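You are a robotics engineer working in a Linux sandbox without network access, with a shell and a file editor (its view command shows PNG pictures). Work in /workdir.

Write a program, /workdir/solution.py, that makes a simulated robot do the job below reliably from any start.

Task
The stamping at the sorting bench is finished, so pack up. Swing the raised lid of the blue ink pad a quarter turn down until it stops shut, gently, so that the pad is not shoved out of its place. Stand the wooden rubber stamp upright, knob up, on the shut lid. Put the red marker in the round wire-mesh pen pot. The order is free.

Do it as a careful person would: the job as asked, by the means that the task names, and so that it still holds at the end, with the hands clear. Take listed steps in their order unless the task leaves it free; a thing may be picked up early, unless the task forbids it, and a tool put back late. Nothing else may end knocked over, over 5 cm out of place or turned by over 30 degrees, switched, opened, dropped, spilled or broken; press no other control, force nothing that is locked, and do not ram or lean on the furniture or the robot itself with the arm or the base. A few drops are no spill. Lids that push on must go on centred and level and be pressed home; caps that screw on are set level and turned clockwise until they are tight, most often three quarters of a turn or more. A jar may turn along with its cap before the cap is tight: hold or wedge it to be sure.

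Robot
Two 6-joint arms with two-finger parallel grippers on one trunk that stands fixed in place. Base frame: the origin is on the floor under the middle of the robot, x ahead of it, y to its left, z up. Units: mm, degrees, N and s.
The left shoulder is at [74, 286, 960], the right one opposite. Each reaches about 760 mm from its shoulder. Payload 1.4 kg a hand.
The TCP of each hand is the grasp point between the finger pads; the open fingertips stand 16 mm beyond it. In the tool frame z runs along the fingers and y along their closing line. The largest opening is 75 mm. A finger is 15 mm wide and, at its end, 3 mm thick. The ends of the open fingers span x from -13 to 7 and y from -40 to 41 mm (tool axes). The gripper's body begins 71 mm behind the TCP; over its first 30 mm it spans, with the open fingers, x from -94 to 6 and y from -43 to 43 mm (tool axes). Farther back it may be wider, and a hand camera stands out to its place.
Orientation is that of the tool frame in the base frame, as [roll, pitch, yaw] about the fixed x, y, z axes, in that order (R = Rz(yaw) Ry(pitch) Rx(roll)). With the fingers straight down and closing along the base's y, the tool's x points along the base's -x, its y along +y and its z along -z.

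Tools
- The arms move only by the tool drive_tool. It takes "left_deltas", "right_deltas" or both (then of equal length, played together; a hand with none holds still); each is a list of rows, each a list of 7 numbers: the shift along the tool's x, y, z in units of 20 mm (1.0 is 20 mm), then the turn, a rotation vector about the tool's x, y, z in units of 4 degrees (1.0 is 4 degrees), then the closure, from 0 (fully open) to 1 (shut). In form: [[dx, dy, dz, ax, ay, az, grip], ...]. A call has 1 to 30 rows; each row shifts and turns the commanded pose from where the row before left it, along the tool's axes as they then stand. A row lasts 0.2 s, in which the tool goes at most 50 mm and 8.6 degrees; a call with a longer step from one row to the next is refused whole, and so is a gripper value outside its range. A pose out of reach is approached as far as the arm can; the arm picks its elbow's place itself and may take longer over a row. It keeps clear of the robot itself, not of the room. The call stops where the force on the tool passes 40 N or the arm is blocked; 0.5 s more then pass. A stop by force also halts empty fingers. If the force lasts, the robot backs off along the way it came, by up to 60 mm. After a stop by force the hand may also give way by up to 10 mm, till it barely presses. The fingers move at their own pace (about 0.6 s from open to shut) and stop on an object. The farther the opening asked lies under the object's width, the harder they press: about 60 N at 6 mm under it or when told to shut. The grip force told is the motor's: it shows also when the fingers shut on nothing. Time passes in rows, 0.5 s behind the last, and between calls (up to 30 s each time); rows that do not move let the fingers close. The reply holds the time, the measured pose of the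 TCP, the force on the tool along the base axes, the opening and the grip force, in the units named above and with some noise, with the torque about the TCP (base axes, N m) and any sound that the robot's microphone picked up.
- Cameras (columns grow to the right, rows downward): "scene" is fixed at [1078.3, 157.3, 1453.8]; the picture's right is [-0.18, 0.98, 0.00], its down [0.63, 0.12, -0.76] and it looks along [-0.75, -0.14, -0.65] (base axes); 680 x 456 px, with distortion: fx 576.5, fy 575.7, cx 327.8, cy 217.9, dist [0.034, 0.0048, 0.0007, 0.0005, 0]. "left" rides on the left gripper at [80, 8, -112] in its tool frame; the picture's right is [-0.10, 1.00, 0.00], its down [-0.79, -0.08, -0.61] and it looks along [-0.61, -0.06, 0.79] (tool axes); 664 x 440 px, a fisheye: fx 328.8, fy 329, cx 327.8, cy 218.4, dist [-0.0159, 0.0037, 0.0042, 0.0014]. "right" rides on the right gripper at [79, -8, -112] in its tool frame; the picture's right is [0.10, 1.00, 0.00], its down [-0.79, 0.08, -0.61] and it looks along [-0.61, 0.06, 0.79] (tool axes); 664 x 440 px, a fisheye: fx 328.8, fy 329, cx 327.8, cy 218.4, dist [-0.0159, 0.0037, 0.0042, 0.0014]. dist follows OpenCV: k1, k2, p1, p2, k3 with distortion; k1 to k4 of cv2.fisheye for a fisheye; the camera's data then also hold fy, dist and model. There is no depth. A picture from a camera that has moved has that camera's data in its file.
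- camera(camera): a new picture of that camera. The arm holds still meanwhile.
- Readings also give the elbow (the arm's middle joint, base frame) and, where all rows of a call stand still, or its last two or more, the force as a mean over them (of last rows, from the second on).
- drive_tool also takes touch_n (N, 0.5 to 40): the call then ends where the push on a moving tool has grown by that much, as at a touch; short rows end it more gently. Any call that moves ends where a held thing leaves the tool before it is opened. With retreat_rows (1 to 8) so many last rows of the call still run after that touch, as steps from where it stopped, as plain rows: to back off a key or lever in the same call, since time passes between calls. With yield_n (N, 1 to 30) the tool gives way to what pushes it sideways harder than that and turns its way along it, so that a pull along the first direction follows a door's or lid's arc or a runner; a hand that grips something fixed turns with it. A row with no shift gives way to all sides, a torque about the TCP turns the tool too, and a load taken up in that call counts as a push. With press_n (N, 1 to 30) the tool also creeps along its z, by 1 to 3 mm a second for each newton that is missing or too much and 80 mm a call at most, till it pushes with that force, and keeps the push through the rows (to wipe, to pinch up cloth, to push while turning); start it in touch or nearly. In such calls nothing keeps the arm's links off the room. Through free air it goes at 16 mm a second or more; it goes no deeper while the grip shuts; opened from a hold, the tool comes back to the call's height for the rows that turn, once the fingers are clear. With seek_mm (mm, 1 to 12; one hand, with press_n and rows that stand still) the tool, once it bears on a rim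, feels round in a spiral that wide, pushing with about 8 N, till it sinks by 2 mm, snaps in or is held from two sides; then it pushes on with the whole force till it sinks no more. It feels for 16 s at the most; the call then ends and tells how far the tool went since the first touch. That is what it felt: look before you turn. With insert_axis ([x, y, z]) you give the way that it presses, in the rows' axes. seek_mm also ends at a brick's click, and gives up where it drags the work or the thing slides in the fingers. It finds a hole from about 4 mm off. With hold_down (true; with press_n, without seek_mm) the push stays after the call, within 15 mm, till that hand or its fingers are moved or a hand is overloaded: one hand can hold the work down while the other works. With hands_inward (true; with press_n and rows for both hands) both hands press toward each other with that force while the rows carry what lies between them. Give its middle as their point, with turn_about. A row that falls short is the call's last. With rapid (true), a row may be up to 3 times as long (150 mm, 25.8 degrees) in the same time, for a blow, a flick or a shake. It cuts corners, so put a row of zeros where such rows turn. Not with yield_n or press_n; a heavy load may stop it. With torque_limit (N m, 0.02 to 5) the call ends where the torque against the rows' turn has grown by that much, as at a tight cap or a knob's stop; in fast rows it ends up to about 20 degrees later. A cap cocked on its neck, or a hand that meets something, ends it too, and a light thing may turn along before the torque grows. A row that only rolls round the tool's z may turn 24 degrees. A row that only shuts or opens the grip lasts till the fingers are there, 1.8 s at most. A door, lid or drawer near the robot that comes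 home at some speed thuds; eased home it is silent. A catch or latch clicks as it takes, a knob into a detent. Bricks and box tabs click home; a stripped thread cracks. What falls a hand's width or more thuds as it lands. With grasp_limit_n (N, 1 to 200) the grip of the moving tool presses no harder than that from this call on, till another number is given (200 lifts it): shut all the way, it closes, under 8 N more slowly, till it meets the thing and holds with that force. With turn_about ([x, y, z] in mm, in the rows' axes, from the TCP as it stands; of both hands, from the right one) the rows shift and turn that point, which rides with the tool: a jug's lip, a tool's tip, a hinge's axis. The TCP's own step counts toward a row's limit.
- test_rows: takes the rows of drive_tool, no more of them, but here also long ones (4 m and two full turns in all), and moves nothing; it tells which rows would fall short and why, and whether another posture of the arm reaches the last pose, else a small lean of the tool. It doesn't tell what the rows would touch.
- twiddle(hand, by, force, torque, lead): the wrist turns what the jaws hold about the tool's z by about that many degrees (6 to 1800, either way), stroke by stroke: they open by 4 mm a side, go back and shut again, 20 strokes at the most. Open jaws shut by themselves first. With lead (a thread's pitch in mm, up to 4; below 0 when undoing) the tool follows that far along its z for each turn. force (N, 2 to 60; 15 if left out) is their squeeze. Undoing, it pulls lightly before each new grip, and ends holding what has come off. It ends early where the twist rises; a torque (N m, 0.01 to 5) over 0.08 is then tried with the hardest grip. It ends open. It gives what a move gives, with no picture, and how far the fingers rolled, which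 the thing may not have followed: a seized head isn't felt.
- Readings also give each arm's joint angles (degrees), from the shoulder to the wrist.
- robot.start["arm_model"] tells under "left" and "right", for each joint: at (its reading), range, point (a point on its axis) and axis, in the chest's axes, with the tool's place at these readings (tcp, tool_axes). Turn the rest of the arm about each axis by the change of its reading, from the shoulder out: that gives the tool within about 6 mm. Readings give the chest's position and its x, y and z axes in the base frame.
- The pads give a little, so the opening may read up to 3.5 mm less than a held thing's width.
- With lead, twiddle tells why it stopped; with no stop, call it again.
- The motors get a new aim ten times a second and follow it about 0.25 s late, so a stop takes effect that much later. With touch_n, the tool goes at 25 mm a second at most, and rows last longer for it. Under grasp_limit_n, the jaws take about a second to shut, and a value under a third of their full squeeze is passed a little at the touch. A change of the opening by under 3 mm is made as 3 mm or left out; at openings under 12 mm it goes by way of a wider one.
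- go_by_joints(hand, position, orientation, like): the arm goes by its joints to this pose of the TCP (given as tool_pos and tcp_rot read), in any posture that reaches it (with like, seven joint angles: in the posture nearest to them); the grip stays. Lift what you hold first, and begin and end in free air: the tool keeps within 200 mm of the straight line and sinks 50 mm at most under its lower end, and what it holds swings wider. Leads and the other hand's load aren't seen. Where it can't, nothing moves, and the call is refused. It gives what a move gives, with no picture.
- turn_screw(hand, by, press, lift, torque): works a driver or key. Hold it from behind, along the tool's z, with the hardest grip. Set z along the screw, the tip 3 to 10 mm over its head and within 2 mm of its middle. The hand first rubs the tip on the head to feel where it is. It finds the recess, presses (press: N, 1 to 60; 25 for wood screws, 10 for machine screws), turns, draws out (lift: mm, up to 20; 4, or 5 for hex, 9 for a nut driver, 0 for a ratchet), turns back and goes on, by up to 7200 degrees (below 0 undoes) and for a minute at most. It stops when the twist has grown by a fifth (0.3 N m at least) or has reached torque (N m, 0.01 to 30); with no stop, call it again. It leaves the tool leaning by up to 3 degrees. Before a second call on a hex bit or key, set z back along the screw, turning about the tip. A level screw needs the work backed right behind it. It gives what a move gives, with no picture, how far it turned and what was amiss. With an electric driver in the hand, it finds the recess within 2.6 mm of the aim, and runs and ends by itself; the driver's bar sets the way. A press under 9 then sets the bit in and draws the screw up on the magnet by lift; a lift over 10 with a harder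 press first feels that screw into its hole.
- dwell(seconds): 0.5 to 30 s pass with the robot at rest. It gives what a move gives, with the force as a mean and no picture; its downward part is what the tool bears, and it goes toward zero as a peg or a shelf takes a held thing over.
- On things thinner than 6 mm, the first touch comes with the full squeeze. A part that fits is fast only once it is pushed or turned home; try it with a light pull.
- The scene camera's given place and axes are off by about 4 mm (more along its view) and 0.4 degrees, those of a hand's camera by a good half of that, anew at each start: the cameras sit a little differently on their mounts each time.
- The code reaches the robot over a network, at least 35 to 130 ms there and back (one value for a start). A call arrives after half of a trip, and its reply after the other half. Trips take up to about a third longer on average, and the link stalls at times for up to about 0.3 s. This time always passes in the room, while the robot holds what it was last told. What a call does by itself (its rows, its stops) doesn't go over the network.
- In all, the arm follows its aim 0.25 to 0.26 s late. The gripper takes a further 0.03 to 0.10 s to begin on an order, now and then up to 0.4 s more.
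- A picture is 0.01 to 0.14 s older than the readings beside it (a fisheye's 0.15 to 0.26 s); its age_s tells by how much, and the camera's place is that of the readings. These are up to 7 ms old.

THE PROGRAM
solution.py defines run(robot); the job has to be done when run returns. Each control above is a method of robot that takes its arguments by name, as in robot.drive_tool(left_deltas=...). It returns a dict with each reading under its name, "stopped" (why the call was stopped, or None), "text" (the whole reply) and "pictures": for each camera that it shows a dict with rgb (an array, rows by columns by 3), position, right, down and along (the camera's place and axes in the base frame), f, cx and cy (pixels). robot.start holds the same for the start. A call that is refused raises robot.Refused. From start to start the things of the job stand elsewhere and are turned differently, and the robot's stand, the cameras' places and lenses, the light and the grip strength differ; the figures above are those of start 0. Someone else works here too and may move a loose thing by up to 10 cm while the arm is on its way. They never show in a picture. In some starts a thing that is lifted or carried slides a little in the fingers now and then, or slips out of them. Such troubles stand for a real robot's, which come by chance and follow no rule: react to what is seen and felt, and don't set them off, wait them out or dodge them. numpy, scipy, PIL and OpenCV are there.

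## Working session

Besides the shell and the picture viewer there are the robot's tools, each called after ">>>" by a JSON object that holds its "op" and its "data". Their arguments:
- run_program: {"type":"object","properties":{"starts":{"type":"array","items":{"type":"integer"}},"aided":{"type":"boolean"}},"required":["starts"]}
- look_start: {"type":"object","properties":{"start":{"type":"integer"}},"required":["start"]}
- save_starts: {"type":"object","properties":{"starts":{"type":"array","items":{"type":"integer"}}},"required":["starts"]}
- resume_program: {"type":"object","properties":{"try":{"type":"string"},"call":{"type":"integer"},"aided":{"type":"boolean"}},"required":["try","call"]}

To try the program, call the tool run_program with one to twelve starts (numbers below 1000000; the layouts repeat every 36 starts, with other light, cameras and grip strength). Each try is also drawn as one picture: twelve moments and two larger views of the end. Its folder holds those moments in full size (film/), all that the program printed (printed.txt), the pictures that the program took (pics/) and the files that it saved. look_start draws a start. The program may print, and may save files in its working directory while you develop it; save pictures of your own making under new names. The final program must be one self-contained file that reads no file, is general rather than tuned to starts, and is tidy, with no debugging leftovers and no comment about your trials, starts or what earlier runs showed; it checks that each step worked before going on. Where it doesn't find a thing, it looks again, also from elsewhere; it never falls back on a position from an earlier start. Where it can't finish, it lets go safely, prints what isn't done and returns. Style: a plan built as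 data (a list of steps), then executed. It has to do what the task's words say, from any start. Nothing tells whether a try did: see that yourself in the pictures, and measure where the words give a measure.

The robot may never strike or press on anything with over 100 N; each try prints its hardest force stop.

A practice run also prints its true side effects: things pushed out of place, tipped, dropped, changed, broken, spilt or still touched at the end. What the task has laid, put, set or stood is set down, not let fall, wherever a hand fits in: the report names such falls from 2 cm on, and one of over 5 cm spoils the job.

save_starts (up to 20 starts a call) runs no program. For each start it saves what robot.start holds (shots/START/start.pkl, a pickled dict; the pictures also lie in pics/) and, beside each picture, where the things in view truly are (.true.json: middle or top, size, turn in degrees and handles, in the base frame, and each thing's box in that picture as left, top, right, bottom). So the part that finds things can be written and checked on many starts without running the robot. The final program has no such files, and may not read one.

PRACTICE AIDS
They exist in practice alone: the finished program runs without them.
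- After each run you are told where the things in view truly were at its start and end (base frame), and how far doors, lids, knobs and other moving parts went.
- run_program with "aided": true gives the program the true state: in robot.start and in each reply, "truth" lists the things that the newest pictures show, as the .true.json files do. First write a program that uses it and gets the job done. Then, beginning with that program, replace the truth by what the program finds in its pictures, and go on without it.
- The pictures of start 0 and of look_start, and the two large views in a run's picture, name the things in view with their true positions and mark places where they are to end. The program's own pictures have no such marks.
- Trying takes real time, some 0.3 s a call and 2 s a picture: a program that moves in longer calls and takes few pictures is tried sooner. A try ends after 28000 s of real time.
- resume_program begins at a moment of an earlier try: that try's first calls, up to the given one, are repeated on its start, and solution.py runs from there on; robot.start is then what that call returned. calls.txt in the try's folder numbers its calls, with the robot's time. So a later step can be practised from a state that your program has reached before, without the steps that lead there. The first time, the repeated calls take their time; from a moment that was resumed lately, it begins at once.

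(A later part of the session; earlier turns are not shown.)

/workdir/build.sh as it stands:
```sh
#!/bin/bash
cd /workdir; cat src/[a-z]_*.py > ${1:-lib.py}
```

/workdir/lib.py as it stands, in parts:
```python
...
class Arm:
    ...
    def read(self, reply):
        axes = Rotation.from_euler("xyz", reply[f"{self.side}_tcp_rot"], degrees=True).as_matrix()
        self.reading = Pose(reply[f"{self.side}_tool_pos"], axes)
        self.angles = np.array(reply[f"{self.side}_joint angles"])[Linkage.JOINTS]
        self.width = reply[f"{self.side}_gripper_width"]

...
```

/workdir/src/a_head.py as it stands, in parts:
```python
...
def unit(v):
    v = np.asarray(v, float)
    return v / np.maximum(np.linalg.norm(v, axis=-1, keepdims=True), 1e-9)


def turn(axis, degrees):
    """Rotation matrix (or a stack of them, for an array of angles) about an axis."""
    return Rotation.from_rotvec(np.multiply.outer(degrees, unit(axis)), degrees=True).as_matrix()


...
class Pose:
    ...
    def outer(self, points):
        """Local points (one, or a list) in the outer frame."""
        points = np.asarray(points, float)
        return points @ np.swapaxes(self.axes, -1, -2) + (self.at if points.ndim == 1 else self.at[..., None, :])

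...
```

```bash
cd /workdir; python3 - <<'E'
s=open('src/a_head.py').read()
s=s.replace('''    return Rotation.from_rotvec(np.multiply.outer(degrees, unit(axis)), degrees=True).as_matrix()
''','''    x, y, z = unit(axis)
    cross, angle = np.array([[0, -z, y], [z, 0, -x], [-y, x, 0]]), np.radians(degrees)[..., None, None]
    return np.eye(3) + np.sin(angle) * cross + (1 - np.cos(angle)) * (cross @ cross)
''')
open('src/a_head.py','w').write(s)
E
./build.sh; export OMP_NUM_THREADS=1 OPENBLAS_NUM_THREADS=1; python3 t_plan.py "range(36)" | tr -d ,
```

```text
(array([44.53334752 18.29836102 76.43633867 85.12876033 90.28836345
       44.32550652]) array(2.87123967)) [44.5 18.3 76.4 85.2 90.3 44.3] [  79.44846493    8.41462013 -111.1029954 ]
(array([11.53781005  7.28182305 90.2520777  82.39971381 89.68650846
       11.54388725]) array(5.60028619)) [11.6  7.4 90.1 82.5 89.7 11.6] [  78.6         -7.4124152 -112.2403497]
0: push 0.5 0.3 | marker 0.4(0.3) inf(0.3) [30 59 74 25 102 27] tilt 25 > [28 35 126 14 155 -95] tilt 65 gc0.0 |  stamp nopick 0.2(0.2) [8 65 48 60 82 -51] tilt 10 >  0.5s
1: push 0.7 0.6 | marker 0.4(0.3) 3.3(0.8) [34 66 60 33 104 32] tilt 25 > [37 45 106 44 154 -73] tilt 65 gc0.0 |  stamp 1.2(0.9) 0.2(0.2) [14 34 106 37 80 -76] tilt 10 >  0.5s
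2: push inf 0.6 | marker 0.4(0.3) 2.1(0.4) [30 59 74 25 102 27] tilt 25 > [41 37 122 13 155 -98] tilt 65 gc0.0 |  stamp nopick inf(0.2) [-5 34 106 35 81 -65] tilt 10 >  0.3s
3: push 0.3 0.3 | marker 0.4(0.3) inf(0.2) [31 39 113 6 102 28] tilt 25 > [29 51 92 35 155 -92] tilt 65 gc0.0 |  stamp 0.2(0.2) 0.2(0.2) [48 49 79 47 99 63] tilt 10 >  0.7s
4: push 1.2 0.2 | marker 0.4(0.3) inf(0.0) [37 44 104 12 105 34] tilt 25 > [32 48 99 37 155 -85] tilt 65 gc0.0 |  stamp 0.9(0.9) 0.2(0.2) [9 18 132 31 80 -96] tilt 10 >  0.7s
5: push 0.3 0.3 | marker 1.2(0.8) inf(0.7) [34 49 93 16 104 31] tilt 25 > [34 66 59 56 153 -80] tilt 63 gc0.4 |  stamp 0.5(0.5) 0.6(0.3) [55 48 84 20 102 22] tilt 30 >  0.6s
6: push 4.6 0.3 | marker 0.5(0.5) 1.7(0.8) [38 42 109 4 108 34] tilt 30 > [43 42 107 29 150 -93] tilt 60 gc0.0 |  stamp 0.9(0.9) 0.2(0.2) [9 31 111 38 80 -96] tilt 10 >  0.7s
7: push 1.2 0.1 | marker 0.8(0.8) 1.6(0.8) [46 45 108 -3 118 39] tilt 40 > [6 48 86 39 40 99] tilt 50 gc0.0 |  stamp 0.4(0.3) 0.2(0.2) [28 22 126 29 80 -77] tilt 10 >  0.6s
8: push 1.4 0.3 | marker 0.4(0.3) 1.0(0.6) [33 50 90 18 103 30] tilt 25 > [53 39 118 38 154 -73] tilt 65 gc0.0 |  stamp 1.7(1.4) 0.2(0.2) [6 20 130 27 81 -68] tilt 10 >  0.7s
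9: push 0.5 0.3 | marker 0.4(0.3) 7.6(0.8) [31 39 113 6 102 28] tilt 25 > [37 37 123 35 154 -74] tilt 65 gc0.0 |  stamp 0.5(0.5) 0.2(0.2) [22 17 134 19 89 -8] tilt 10 >  0.7s
10: push 2.3 0.3 | marker 2.3(2.3) 3.8(2.1) [38 81 32 38 110 32] tilt 35 > [39 38 110 24 145 -100] tilt 55 gc0.0 |  stamp inf(1.4) 0.3(0.3) [8 30 115 17 83 -21] tilt 20 >  0.2s
11: push 0.5 0.2 | marker 0.4(0.3) 7.8(0.8) [30 59 74 25 102 27] tilt 25 > [33 37 122 27 155 -83] tilt 65 gc0.0 |  stamp nopick 0.2(0.2) [0 37 101 37 81 -60] tilt 10 >  0.6s
12: push 4.4 0.4 | marker 0.4(0.3) 0.9(0.4) [34 65 60 33 104 32] tilt 25 > [2 43 109 24 25 94] tilt 65 gc0.0 |  stamp nopick inf(0.2) [-10 42 92 42 81 -70] tilt 10 >  0.6s
13: push inf 1.0 | marker nopick 0.8(0.3) [6 27 136 0 109 48] tilt 25 > [49 56 76 54 146 -82] tilt 56 gc0.4 |  stamp nopick 0.3(0.2) [-79 14 141 26 90 71] tilt 0 >  0.5s
14: push inf 0.3 | marker 3.3(3.3) 3.3(3.3) [35 47 99 8 107 31] tilt 30 > [0 28 129 22 30 91] tilt 60 gc0.0 |  stamp inf(0.3) 0.2(0.2) [22 29 116 25 89 -8] tilt 10 >  0.6s
15: push inf 0.1 | marker 1.1(1.1) 0.6(0.4) [13 32 128 3 115 55] tilt 30 > [53 57 76 35 149 -104] tilt 60 gc0.0 |  stamp nopick 0.2(0.2) [-39 15 137 20 96 35] tilt 10 >  0.5s
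16: push 1.3 0.3 | marker 0.4(0.3) 1.2(0.4) [30 59 74 25 102 27] tilt 25 > [43 41 114 21 155 -95] tilt 65 gc0.0 |  stamp 1.4(1.4) 0.3(0.3) [5 27 119 16 82 -24] tilt 20 >  0.4s
17: push 0.5 0.3 | marker 0.6(0.4) inf(0.4) [28 44 106 4 104 25] tilt 30 > [23 51 89 28 149 -104] tilt 60 gc0.0 |  stamp inf(0.2) 0.2(0.2) [43 41 94 40 81 -62] tilt 10 >  0.6s
18: push 2.1 0.1 | marker 0.4(0.3) 0.6(0.4) [42 49 93 19 106 39] tilt 25 > [-4 34 128 26 25 81] tilt 65 gc0.0 |  stamp 1.4(1.4) 0.2(0.2) [-5 17 134 19 89 -5] tilt 10 >  0.8s
19: push 0.5 0.3 | marker 0.4(0.4) 0.9(0.6) [34 48 97 10 106 30] tilt 30 > [-4 31 129 28 30 81] tilt 60 gc0.0 |  stamp 1.4(1.4) 0.2(0.2) [-5 21 128 33 100 100] tilt 10 >  0.7s
20: push inf 0.2 | marker nopick 0.4(0.3) [6 27 136 0 109 48] tilt 25 > [56 50 96 25 155 -100] tilt 65 gc0.0 |  stamp nopick 0.2(0.2) [-66 13 139 29 100 99] tilt 10 >  0.5s
21: push 0.7 0.4 | marker 0.4(0.3) inf(0.3) [30 59 74 25 102 27] tilt 25 > [21 50 95 48 154 -75] tilt 65 gc0.0 |  stamp nopick inf(0.2) [7 55 68 47 89 -7] tilt 10 >  0.3s
22: push 4.6 0.5 | marker 0.4(0.3) inf(0.4) [27 46 100 12 101 25] tilt 25 > [32 50 95 38 155 -86] tilt 65 gc0.0 |  stamp 0.3(0.3) 0.3(0.3) [32 32 110 27 73 -57] tilt 20 >  0.5s
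23: push inf 1.2 | marker 0.4(0.3) 0.9(0.4) [34 65 60 33 104 32] tilt 25 > [3 41 113 18 25 98] tilt 65 gc0.0 |  stamp inf(1.4) 0.2(0.2) [3 26 119 27 83 -42] tilt 10 >  0.5s
24: push 0.8 0.7 | marker 0.4(0.3) inf(0.8) [27 70 50 37 101 25] tilt 25 > [30 43 109 27 155 -91] tilt 65 gc0.0 |  stamp 0.9(0.9) 0.3(0.3) [14 30 114 16 90 -1] tilt 20 >  0.3s
25: push inf 0.3 | marker 0.4(0.3) inf(0.1) [31 39 113 6 102 28] tilt 25 > [27 44 107 22 155 -97] tilt 65 gc0.0 |  stamp 1.7(1.4) 0.2(0.2) [12 14 139 28 80 -93] tilt 10 >  0.7s
26: push 2.3 0.3 | marker 6.4(2.8) nopick [30 64 62 50 92 29] tilt 5 > [15 41 116 27 22 91] tilt 68 gc1.7 |  stamp 0.3(0.3) 0.2(0.2) [25 23 124 33 80 -95] tilt 10 >  0.4s
27: push 0.7 0.3 | marker 1.0(1.0) 2.6(1.0) [39 54 85 17 108 35] tilt 30 > [48 50 91 44 150 -84] tilt 60 gc0.0 |  stamp 0.9(0.9) 0.2(0.2) [25 25 122 34 80 -95] tilt 10 >  0.7s
28: push inf 0.7 | marker 0.8(0.3) inf(0.2) [34 65 60 33 104 32] tilt 25 > [30 63 63 50 147 -89] tilt 57 gc0.4 |  stamp inf(1.4) inf(0.2) [47 82 29 20 92 1] tilt 50 >  0.3s
29: push 1.2 0.3 | marker 2.1(2.1) 6.6(2.1) [37 44 110 -8 113 30] tilt 40 > [39 46 87 40 140 -99] tilt 50 gc0.0 |  stamp 1.4(1.4) 0.2(0.2) [20 24 124 22 91 5] tilt 10 >  0.4s
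30: push 0.8 1.9 | marker 2.1(0.7) 2.2(0.7) [31 57 76 34 98 30] tilt 15 > [48 44 109 33 156 -84] tilt 66 gc0.4 |  stamp inf(0.2) 0.3(0.3) [39 27 120 15 98 23] tilt 20 >  0.5s
31: push inf 0.6 | marker 0.4(0.3) inf(0.1) [33 50 90 18 103 30] tilt 25 > [26 43 111 18 155 -99] tilt 65 gc0.0 |  stamp inf(0.9) 0.2(0.2) [7 24 124 25 84 -37] tilt 10 >  0.6s
32: push 0.8 0.6 | marker 0.4(0.3) 5.2(0.9) [33 50 90 18 103 30] tilt 25 > [35 54 87 50 154 -78] tilt 65 gc0.0 |  stamp 1.5(1.4) 0.3(0.3) [-8 14 138 20 71 -67] tilt 20 >  0.5s
33: push 1.1 0.3 | marker 0.4(0.3) 5.7(0.8) [38 56 79 25 105 35] tilt 25 > [43 52 92 32 155 -96] tilt 65 gc0.0 |  stamp nopick 0.2(0.2) [-4 32 110 31 82 -49] tilt 10 >  0.6s
34: push 0.5 0.3 | marker 3.7(1.0) nopick [22 76 38 65 90 22] tilt 0 > [9 15 150 -11 20 -63] tilt 72 gc1.7 |  stamp 1.4(1.4) 0.2(0.2) [12 39 98 39 81 -62] tilt 10 >  0.4s
35: push 0.3 1.3 | marker 0.6(0.6) 3.0(0.6) [33 37 123 -10 108 28] tilt 35 > [36 47 92 49 145 -80] tilt 55 gc0.0 |  stamp 1.0(0.9) 0.2(0.2) [12 38 100 43 80 -93] tilt 10 >  0.7s
```

```bash
cd /workdir && ls && cat build.sh && wc -l src/* && cat src/a_head.py src/b_shapes.py
```

```text
build.sh
dev.py
kin0.py
lib.py
pics
runs
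sheet.py
shots
solution.py
src
start0
t2.py
t3.py
t4.py
t5.py
t6.py
t_plan.py
t_scene.py
v
#!/bin/bash
cd /workdir; cat src/[a-z]_*.py > ${1:-lib.py}
   92 src/a_head.py
  167 src/b_shapes.py
  216 src/c_view.py
  174 src/d_arm.py
  181 src/e_plan.py
  830 total
"""Pack up the stamping bench: shut the ink pad, stand the stamp on it, put the marker in the pen pot.

Units are mm and degrees, in the robot's base frame unless a name says otherwise.
"""
from collections import namedtuple
from dataclasses import dataclass, field, replace
from itertools import product

import cv2
import numpy as np
from scipy.spatial.transform import Rotation

BENCH_Z = 720.0
X, Y, Z = np.eye(3)


# ---------------------------------------------------------------- geometry

def unit(v):
    v = np.asarray(v, float)
    return v / np.maximum(np.linalg.norm(v, axis=-1, keepdims=True), 1e-9)


def turn(axis, degrees):
    """Rotation matrix (or a stack of them, for an array of angles) about an axis."""
    x, y, z = unit(axis)
    cross, angle = np.array([[0, -z, y], [z, 0, -x], [-y, x, 0]]), np.radians(degrees)[..., None, None]
    return np.eye(3) + np.sin(angle) * cross + (1 - np.cos(angle)) * (cross @ cross)


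def turn_vector(matrix):
    return Rotation.from_matrix(matrix).as_rotvec(degrees=True)


def turn_onto(a, b):
    """The least rotation that takes direction a to direction b."""
    return Rotation.align_vectors([b], [a])[0].as_matrix()


def ramp(value, low, high):
    return np.clip((value - low) / (high - low), 0, 1)


def spaced(low, high, step):
    """Middles of the equal pieces, about a step long, of an interval."""
    count = max(1, round((high - low) / step))
    return low + (np.arange(count) + 0.5) * (high - low) / count


class Pose:
    """A place and a rotation matrix whose columns are the local axes; or arrays of both."""

    def __init__(self, at, axes=np.eye(3)):
        at, axes = np.asarray(at, float), np.asarray(axes, float)
        shape = np.broadcast_shapes(at.shape[:-1], axes.shape[:-2])
        self.at, self.axes = np.broadcast_to(at, (*shape, 3)), np.broadcast_to(axes, (*shape, 3, 3))

    @staticmethod
    def stack(poses):
        return Pose(np.stack([pose.at for pose in poses]), np.stack([pose.axes for pose in poses]))

    def __getitem__(self, index):
        return Pose(self.at[index], self.axes[index])

    def __matmul__(self, other):
        return Pose((self.axes @ other.at[..., None])[..., 0] + self.at, self.axes @ other.axes)

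    def outer(self, points):
        """Local points (one, or a list) in the outer frame."""
        points = np.asarray(points, float)
        return points @ np.swapaxes(self.axes, -1, -2) + (self.at if points.ndim == 1 else self.at[..., None, :])

    def inner(self, points):
        """Outer points in the frame of a single pose."""
        return (np.asarray(points, float) - self.at) @ self.axes

    def inverse(self):
        return Pose(-(self.at[..., None, :] @ self.axes)[..., 0, :], np.swapaxes(self.axes, -1, -2))

    def shifted(self, by):
        return Pose(self.at + by, self.axes)

    def backed(self, distance):
        return self.shifted(-distance * self.axes[..., 2])

    def toward(self, other, shares):
        """Poses so many shares of the straight way to another."""
        turns = Rotation.from_rotvec(np.outer(shares, turn_vector(other.axes @ self.axes.T)), degrees=True)
        return Pose(self.at + np.outer(shares, other.at - self.at), turns.as_matrix() @ self.axes)


ORIGIN = Pose(np.zeros(3))


# ---------------------------------------------------------------- what the things look like

EDGE_BINS = 12
WOOD, RED, WHITE, GREY, BLUE = range(EDGE_BINS, EDGE_BINS + 5)

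# Outline points with their tangents, and points that should show a colour, in the thing's own frame.
Template = namedtuple("Template", "points tangents spots colours")


class Box:
    def __init__(self, low, high, pose=ORIGIN):
        self.low, self.high, self.pose = np.array(low, float), np.array(high, float), pose

    def outline(self, eye, step):
        points, tangents = [], []
        for axis, corner in product(range(3), product(*zip(self.low, self.high))):
            if corner[axis] == self.low[axis] and self.high[axis] - self.low[axis] > 10:
                line = np.outer(spaced(0, self.high[axis] - self.low[axis], step), np.eye(3)[axis]) + corner
                points.append(self.pose.outer(line))
                tangents.append(np.tile(self.pose.axes[:, axis], (len(line), 1)))
        return np.vstack(points), np.vstack(tangents)

    def covers(self, eye, points, beyond):
        """Whether the sight line to each point (with beyond: also past it) runs through the box."""
        start = self.pose.inner(eye)
        ray = self.pose.inner(points) - start + 1e-9
        a, b = (self.low + 0.5 - start) / ray, (self.high - 0.5 - start) / ray
        enter, leave = np.minimum(a, b).max(1), np.maximum(a, b).min(1)
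        return (enter < leave) & (beyond | (enter < 1))

    def distance(self, points):
        local = self.pose.inner(points)
        return np.linalg.norm(local - np.clip(local, self.low, self.high), axis=-1)


class Ball:
    def __init__(self, middle, radius):
        self.middle, self.radius = np.array(middle, float), radius

    def outline(self, eye, step):
        sight = unit(self.middle - eye)
        spokes = turn(sight, spaced(0, 360, np.degrees(step / self.radius))) @ unit(np.cross(sight, [0.6, 0.7, 0.1]))
        return self.middle + self.radius * spokes, np.cross(sight, spokes)

    def covers(self, eye, points, beyond):
        ray = unit(points - eye)
        depth = ray @ (self.middle - eye)
        near = np.linalg.norm(eye + depth[:, None] * ray - self.middle, axis=1) < self.radius - 0.5
        return near & (beyond | (depth < np.linalg.norm(points - eye, axis=1)))

    def distance(self, points):
        return np.linalg.norm(points - self.middle, axis=-1) - self.radius


class Post:
    """An upright cylinder."""

    def __init__(self, foot, radius, height):
        self.foot, self.radius, self.height = np.array(foot, float), radius, height

    def distance(self, points):
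        x, y, z = np.moveaxis(points - self.foot, -1, 0)
        return np.hypot(np.maximum(np.hypot(x, y) - self.radius, 0), z - np.clip(z, 0, self.height))


def seen_outline(solids, eye, step, silhouette):
    points, tangents = map(np.vstack, zip(*(solid.outline(eye, step) for solid in solids)))
    hidden = np.any([solid.covers(eye, points, silhouette) for solid in solids], axis=0)
    return points[~hidden], tangents[~hidden]


def ring(radius, height, step):
    spokes = turn(Z, spaced(0, 360, np.degrees(step / radius))) @ X
    return radius * spokes + height * Z, np.cross(Z, spokes)


def painted(*groups):
    spots = np.vstack([np.reshape(points, (-1, 3)) for _, points in groups]).astype(float)
    return spots, np.concatenate([np.full(np.size(points) // 3, colour) for colour, points in groups])


class Pad:
    """The ink pad: origin under its middle, x along the hinge, the hinge at +y."""
    name = "ink pad"
    HALF_LENGTH, HALF_WIDTH, HINGE_Z, TOP = 55.0, 36.0, 8.0, 15.0
    rest, key_spot, key_colour = ORIGIN, 8 * Z, BLUE

    def __init__(self, lid_angle):
        self.lid_angle, self.yaws = lid_angle, np.arange(0, 360 if lid_angle else 180, 7.5)
        a, b = self.HALF_LENGTH, self.HALF_WIDTH
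        self.lid = Pose(np.array([0, b, self.HINGE_Z]), turn(X, -lid_angle))
        self.solids = [Box([-a, -b, 0], [a, b, self.TOP])] if not lid_angle else [
            Box([-a, -b, 5], [a, b, 7]),
            Box([5.5 - a, 4.5 - b, 8.8], [a - 5.5, b - 4.5, 10]),
            Box([0.5 - a, 0.5 - 2 * b, 0], [a - 0.5, -1, 7.5], self.lid)]

    def template(self, eye, step):
        grid = np.array(list(product([-45, 0, 45], [-26, 0, 26], [8])))
        lid = self.lid.outer(grid - [0, self.HALF_WIDTH, 4])[:3]
        return Template(*seen_outline(self.solids, eye, 2 * step, False), *painted((BLUE, grid), (BLUE, lid)))


class Stamp:
    """The stamp: origin under its foot, z up to the knob, x along the block."""
    name = "rubber stamp"
    KNOB, KNOB_RADIUS = 60.5 * Z, 16.3
    key_spot, key_colour = 20 * Z, WOOD
    solids = [Box([-30, -15, 3], [30, 15, 16]), Ball(KNOB, KNOB_RADIUS), Ball(47 * Z, 11), Ball(36 * Z, 7), Ball(25 * Z, 8)]
    balls = np.array([[0, 0, 60.5, 17], [0, 0, 36, 12], *product([-22, 0, 22], [-7, 7], [10], [10])], float)

    def __init__(self, rest=ORIGIN):
        self.rest, self.yaws = rest, np.arange(0, 180 if rest is ORIGIN else 360, 15.0)

    def template(self, eye, step):
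        points, tangents = seen_outline(self.solids, eye, step, True)
        middles = np.where(points[:, 2:] > 30, self.KNOB, 12 * Z)
        away = np.cross(tangents, unit(points - eye))
        around = points + 6 * unit(away * np.sum(away * (points - middles), axis=1, keepdims=True))
        around = around[points[:, 2] < 22]
        wood = [*product([-22, 22], [-8, 8], [16]), *product([-8, 8], [-8, 8], [61]), (0, 0, 40), (0, 0, 20)]
        return Template(points, tangents, *painted((WOOD, wood), (BLUE, around[::max(1, len(around) // 6)])))


class Marker:
    """The marker: origin at the white end, z along it to the cap's end."""
    name = "red marker"
    LENGTH, RADIUS, BARREL = 164.5, 7.0, (20.0, 118.5)
    rest = Pose(np.array([-LENGTH / 2, 0, RADIUS]), turn(Y, 90))
    key_spot, key_colour, yaws = LENGTH / 2 * Z, RED, np.arange(0, 360, 5.0)
    solids = [Post((0, 0, 0), RADIUS + 1, LENGTH)]
    balls = np.array([[0, 0, z, 8] for z in np.linspace(7, LENGTH - 7, 9)])

    def template(self, eye, step):
        side = unit(np.cross(Z, eye))
        front = np.cross(side, Z) * self.RADIUS

        def along(low, high, offsets, gap):
            return np.array([z * Z + offset * side for z in spaced(low, high, gap) for offset in offsets])

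        sides = along(2, self.LENGTH - 2, (-self.RADIUS, self.RADIUS), 3 * step)
        bands = [z * Z + front + offset * side for z in self.BARREL for offset in (-2, 2)]
        ends = [z * Z + front * np.sign((eye[2] - z) * (1 if z else -1)) * -0.8 for z in (0, self.LENGTH)]
        tangents = [Z] * len(sides) + [side] * (len(bands) + len(ends))
        return Template(np.vstack([sides, bands, ends]), np.array(tangents), *painted(
            (WHITE, along(2, 14, (-2, 2), 6) + front), (RED, along(*self.BARREL, (-4, 4), 17) + 0.8 * front),
            (GREY, along(122, self.LENGTH, (-3, 3), 14) + 0.9 * front), (BLUE, along(0, self.LENGTH, (-14, 14), 55))))


class Pot:
    """The pen pot: origin under its middle."""
    name = "pen pot"
    RADIUS, HEIGHT = 40.0, 98.0
    rest, key_spot, key_colour, yaws = ORIGIN, 2 * Z, GREY, np.zeros(1)
    solids = [Post((0, 0, 0), RADIUS + 1, HEIGHT)]

    def template(self, eye, step):
        rim, rim_tangents = ring(self.RADIUS - 1.5, self.HEIGHT - 2, 2 * step)
        across = 2.4 * unit(np.cross(rim_tangents, rim - eye))
        foot, foot_tangents = ring(self.RADIUS, 1.5, step)
        foot[foot @ eye < self.RADIUS ** 2, 2] = 8
        return Template(np.vstack([rim + across, rim - across, foot]), np.vstack([rim_tangents, rim_tangents, foot_tangents]),
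                        *painted((GREY, rim[::max(1, len(rim) // 10)]), (GREY, ring(30, 2, 20)[0]), (BLUE, ring(52, 0, 32)[0])))


OPEN_PAD, SHUT_PAD, STAMP, MARKER, POT = Pad(85.0), Pad(0.0), Stamp(), Marker(), Pot()
```

```bash
cd /workdir && cat src/c_view.py
```

```text
# ---------------------------------------------------------------- finding things in a picture

# Where a thing was seen and how well; tilt is the turn from a hand's pose as read to its true one.
Sighting = namedtuple("Sighting", "shape pose score tilt")


def camera_pose(picture):
    axes = np.column_stack([picture["right"], picture["down"], picture["along"]])
    return Pose(picture["position"], Rotation.from_matrix(axes).as_matrix())


def colour_maps(rgb):
    r, g, b = cv2.split(cv2.GaussianBlur(rgb, (0, 0), 0.8))
    warm, light = (r - b) / (r + b + 10), (r + g + b) / 3
    redness = (r - g) / (r + g + 10)
    return [ramp(warm, 0.05, 0.15) * ramp(redness, -0.03, 0.01) * ramp(redness, 0.36, 0.26) * ramp(g - b, 0, 6),
            ramp(redness, 0.08, 0.2) * ramp(warm, 0.03, 0.14) * ramp((g - b) / (r + 10), 0.2, 0.1),
            ramp(light, 60, 110) * ramp(abs(warm), 0.25, 0.15),
            ramp(abs(warm), 0.26, 0.14) * ramp(light, 150, 115) * ramp(redness, 0.2, 0.1),
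            ramp(-warm, 0.04, 0.14)]


def edge_maps(rgb, cloth):
    """For each direction, how much each pixel lies on a straight edge, measured against the cloth's own mottle."""
    smooth = cv2.GaussianBlur(np.sqrt(rgb + 10), (0, 0), 0.7)
    gx, gy = cv2.Scharr(smooth, -1, 1, 0), cv2.Scharr(smooth, -1, 0, 1)
    mottle = np.vstack([gx[cloth], gy[cloth]]) if cloth.sum() > 2000 else gx.reshape(-1, 3)
    size = np.linalg.norm(mottle, axis=1)
    mottle = mottle[size <= np.percentile(size, 85)]
    spread = mottle.T @ mottle / len(mottle)
    whiten = np.linalg.inv(np.linalg.cholesky(spread + (0.03 * np.trace(spread) + 1e-6) * np.eye(3))).astype(np.float32)
    gx, gy = gx @ whiten.T, gy @ whiten.T
    v, u = np.mgrid[-6:7, -6:7]
    maps = []
    for angle in np.arange(EDGE_BINS) * np.pi / EDGE_BINS:
        c, s = float(np.cos(angle)), float(np.sin(angle))
        line = np.exp(-(u * c + v * s) ** 2 / 18 - (v * c - u * s) ** 2 / 0.4).astype(np.float32)
        line /= line.sum()
        across = np.square(cv2.filter2D(gy * c - gx * s, -1, line)) @ np.ones(3, np.float32)
        along = cv2.filter2D(np.square(gx * c + gy * s) @ np.ones(3, np.float32), -1, line)
        maps.append(across / (cv2.dilate(across, np.ones((3, 3))) + 2 * along + 6))
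    return maps


class View:
    """A picture with its camera, and the evidence for edges and colours in it."""
    UNSEEN = [0.15] * EDGE_BINS + [0.5] * 5

    def __init__(self, picture, tcp=None):
        self.picture, self.tcp = picture, tcp
        self.camera = camera_pose(picture)
        rgb = np.asarray(picture["rgb"], np.float32)
        colours = colour_maps(rgb)
        self.maps = np.stack(edge_maps(rgb, colours[-1] > 0.9) + colours)
        self.blind = np.zeros(rgb.shape[:2], bool)
        border = np.ones_like(self.blind)
        border[2:-2, 2:-2] = False
        if picture["model"] == "fisheye":
            v, u = np.indices(border.shape)
            border |= np.hypot(u - picture["cx"], v - picture["cy"]) > 1.04 * picture["f"]
        self.hide(border)

    def hide(self, mask):
        self.blind |= mask
        self.maps[:, mask] = np.array(self.UNSEEN)[:, None]

    def hide_hulls(self, hulls):
        mask = np.zeros(self.blind.shape, np.uint8)
        for points in hulls:
            cv2.fillConvexPoly(mask, cv2.convexHull(np.column_stack(self.project(points)).astype(np.int32)), 1)
        self.hide(cv2.dilate(mask, np.ones((7, 7))) > 0)

    def hide_balls(self, balls):
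        mask = np.zeros(self.blind.shape, np.uint8)
        for ball, u, v in zip(balls, *self.project(balls[:, :3])):
            if self.camera.inner(ball[:3])[2] > ball[3]:
                cv2.circle(mask, (int(u), int(v)), int(ball[3] * self.pixels_per_mm(ball[:3])), 1, -1)
        self.hide(mask > 0)

    def project(self, points):
        p = self.picture
        x, y, z = np.moveaxis(self.camera.inner(points).astype(np.float32), -1, 0)
        k = [float(value) for value in p["dist"]]
        if p["model"] == "fisheye":
            radius = np.sqrt(x * x + y * y) + 1e-6
            angle = np.arctan2(radius, z)
            s = angle * angle
            scale = angle * (1 + s * (k[0] + s * (k[1] + s * (k[2] + s * k[3])))) / radius
            x, y = x * scale, y * scale
        else:
            z = np.maximum(z, 1)
            x, y = np.clip(x / z, -2, 2), np.clip(y / z, -2, 2)
            s = x * x + y * y
            scale = 1 + s * (k[0] + s * (k[1] + s * k[4]))
            x, y = (x * scale + 2 * k[2] * x * y + k[3] * (s + 2 * x * x),
                    y * scale + 2 * k[3] * x * y + k[2] * (s + 2 * y * y))
        return p["cx"] + p["f"] * x, p["cy"] + p["fy"] * y

    def pixels(self, points):
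        u, v = self.project(points)
        height, width = self.blind.shape
        return np.clip(v + 0.5, 0, height - 1).astype(int), np.clip(u + 0.5, 0, width - 1).astype(int)

    def sees(self, points):
        return ~self.blind[self.pixels(points)]

    def widened(self, reach):
        """The maps with each edge spread over so many pixels to either side."""
        if reach < 1:
            return self.maps
        maps = self.maps.copy()
        disc = cv2.getStructuringElement(cv2.MORPH_ELLIPSE, (2 * reach + 1,) * 2)
        for edges in maps[:EDGE_BINS]:
            edges[:] = cv2.GaussianBlur(cv2.dilate(edges, disc), (0, 0), reach / 2)
        return maps

    def pixels_per_mm(self, point):
        return self.picture["f"] / np.linalg.norm(point - self.camera.at)

    def scorer(self, shape, pose, step, maps):
        """A function that rates poses near this one: the mean edge evidence, scaled down where colours are amiss."""
        template = shape.template(pose.inner(self.camera.at), step)
        u0, v0 = self.project(pose.outer(template.points))
        u1, v1 = self.project(pose.outer(template.points + template.tangents))
        bins = np.rint(np.arctan2(v1 - v0, u1 - u0) * EDGE_BINS / np.pi).astype(int) % EDGE_BINS
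        weights = np.hypot(u1 - u0, v1 - v0)
        points, layers = np.vstack([template.points, template.spots]), np.concatenate([bins, template.colours])

        def rate(places, axes):
            values = maps[(layers, *self.pixels(places[:, None] + points @ np.swapaxes(axes, -1, -2)))]
            return values[:, :len(bins)] @ weights / weights.sum() * values[:, len(bins):].mean(1) ** 2

        return rate

    def candidates(self, shape, middle, radius, level, count):
        """The best few distinct (x, y, yaw) on a coarse grid, for the thing at rest on a level surface."""
        line = np.arange(-radius, radius + 1, 5.0)
        grid = np.stack(np.meshgrid(middle[0] + line, middle[1] + line, [level]), -1).reshape(-1, 3)
        key = self.pixels(grid + shape.rest.outer(shape.key_spot))
        coloured = cv2.dilate(self.maps[shape.key_colour] * ~self.blind, np.ones((5, 5)))
        grid = grid[(coloured[key] > 0.5) & (np.hypot(*(grid - middle)[:, :2].T) <= radius) & within_reach(grid)]
        if not len(grid):
            return []
        scale = self.pixels_per_mm(np.median(grid, axis=0))
        maps = self.widened(round(3 * scale))
        tiles = np.floor(grid[:, :2] * scale / (0.25 * self.picture["f"])) @ [1, 1000]
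        scores = np.zeros((len(grid), len(shape.yaws)))
        for tile, (i, yaw) in product(np.unique(tiles), enumerate(shape.yaws)):
            chosen = tiles == tile
            body = Pose(np.zeros(3), turn(Z, yaw)) @ shape.rest
            places = grid[chosen] + body.at
            scores[chosen, i] = self.scorer(shape, Pose(places.mean(0), body.axes), 12, maps)(places, body.axes)
        best = []
        for _ in range(count):
            i, j = np.unravel_index(scores.argmax(), scores.shape)
            if scores[i, j] <= 0.05:
                break
            best.append((*grid[i, :2], shape.yaws[j]))
            alike = np.cos(np.radians(shape.yaws - shape.yaws[j])) > 0.9
            scores[np.ix_(np.linalg.norm(grid - grid[i], axis=1) < 11, alike)] = 0
        return best

    def fit(self, shape, poses_of, spread, doubt, reaches):
        """Climb to the best parameters by the cross-entropy method; doubt is each one's prior deviation."""
        random = np.random.default_rng(0)
        mean, root = np.zeros(len(spread)), np.diag(spread)
        for maps in reaches:
            places, axes = poses_of(mean[None])
            rate = self.scorer(shape, Pose(places[0], axes[0]), 3.5, maps)
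            for _ in range(6):
                tries = mean + random.normal(size=(90, len(mean))) @ root
                elite = tries[np.argsort(rate(*poses_of(tries)) - 0.006 * np.square(tries / doubt).sum(1))[-14:]]
                root = np.linalg.cholesky(0.5 * root.T @ root + 0.5 * (elite - mean).T @ (elite - mean) / len(elite)).T
                mean = elite.mean(0)
        return mean, float(rate(*poses_of(mean[None]))[0])

    def refine(self, shape, x, y, yaw, level, reaches):
        """Fit the thing at rest. A hand's camera is not quite where it is read, so its tilt and height are fitted
        too, and the thing's pose is given as it lies from the fingers."""
        eye, pivot = self.camera.at, shape.rest.outer(shape.key_spot)[2] * Z
        tcp = eye if self.tcp is None else self.tcp

        def frames(p):
            tilt = Rotation.from_rotvec(p[:, 3:5] @ np.eye(3)[:2], degrees=True).as_matrix()
            up, sight = tilt[:, :, 2], np.array([x, y, level]) + pivot + p[:, :2] @ np.eye(3)[:2] - eye
            depth = (up @ (tcp - eye) - (tcp[2] - level - pivot[2] - p[:, 5])) / np.sum(up * sight, axis=1)
            return tilt, eye + depth[:, None] * sight - tilt @ pivot, tilt @ turn(Z, yaw + p[:, 2])

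        def poses_of(p):
            _, places, axes = frames(p)
            return places + axes @ shape.rest.at, axes @ shape.rest.axes

        loose = 0.05 if self.tcp is None else 1.0
        best, score = self.fit(shape, poses_of, [3, 3, 4, 2 * loose, 2 * loose, 3 * loose],
                               [99, 99, 99, 4 * loose, 4 * loose, 5 * loose], reaches)
        tilt, place, axes = (item[0] for item in frames(best[None]))
        self.dbg = Pose(place, axes) @ shape.rest, best
        return Sighting(shape, Pose(tcp + (place - tcp) @ tilt, tilt.T @ axes) @ shape.rest, score, tilt.T)

    def find(self, shape, middle=(400, 0, 0), radius=750, level=BENCH_Z, count=8):
        """Sightings of the thing within a radius of a place, the best first."""
        sightings, reaches = [], None
        for x, y, yaw in self.candidates(shape, np.array(middle, float), radius, level, count):
            scale = self.pixels_per_mm(np.array([x, y, level]))
            reaches = reaches or [self.widened(round(mm * scale)) for mm in (2.5, 1.0, 0)]
            sightings.append((self.refine(shape, x, y, yaw, level, reaches), self.dbg))
        sightings.sort(key=lambda s: -s[0].score)
        self.dbgs = [s[1] for s in sightings]
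        return [s[0] for s in sightings]


def within_reach(points):
    sideways = abs(points[..., 1]) - 300
    return (np.hypot(points[..., 0] - 60, sideways) < 760) & (points[..., 0] > -50)
```

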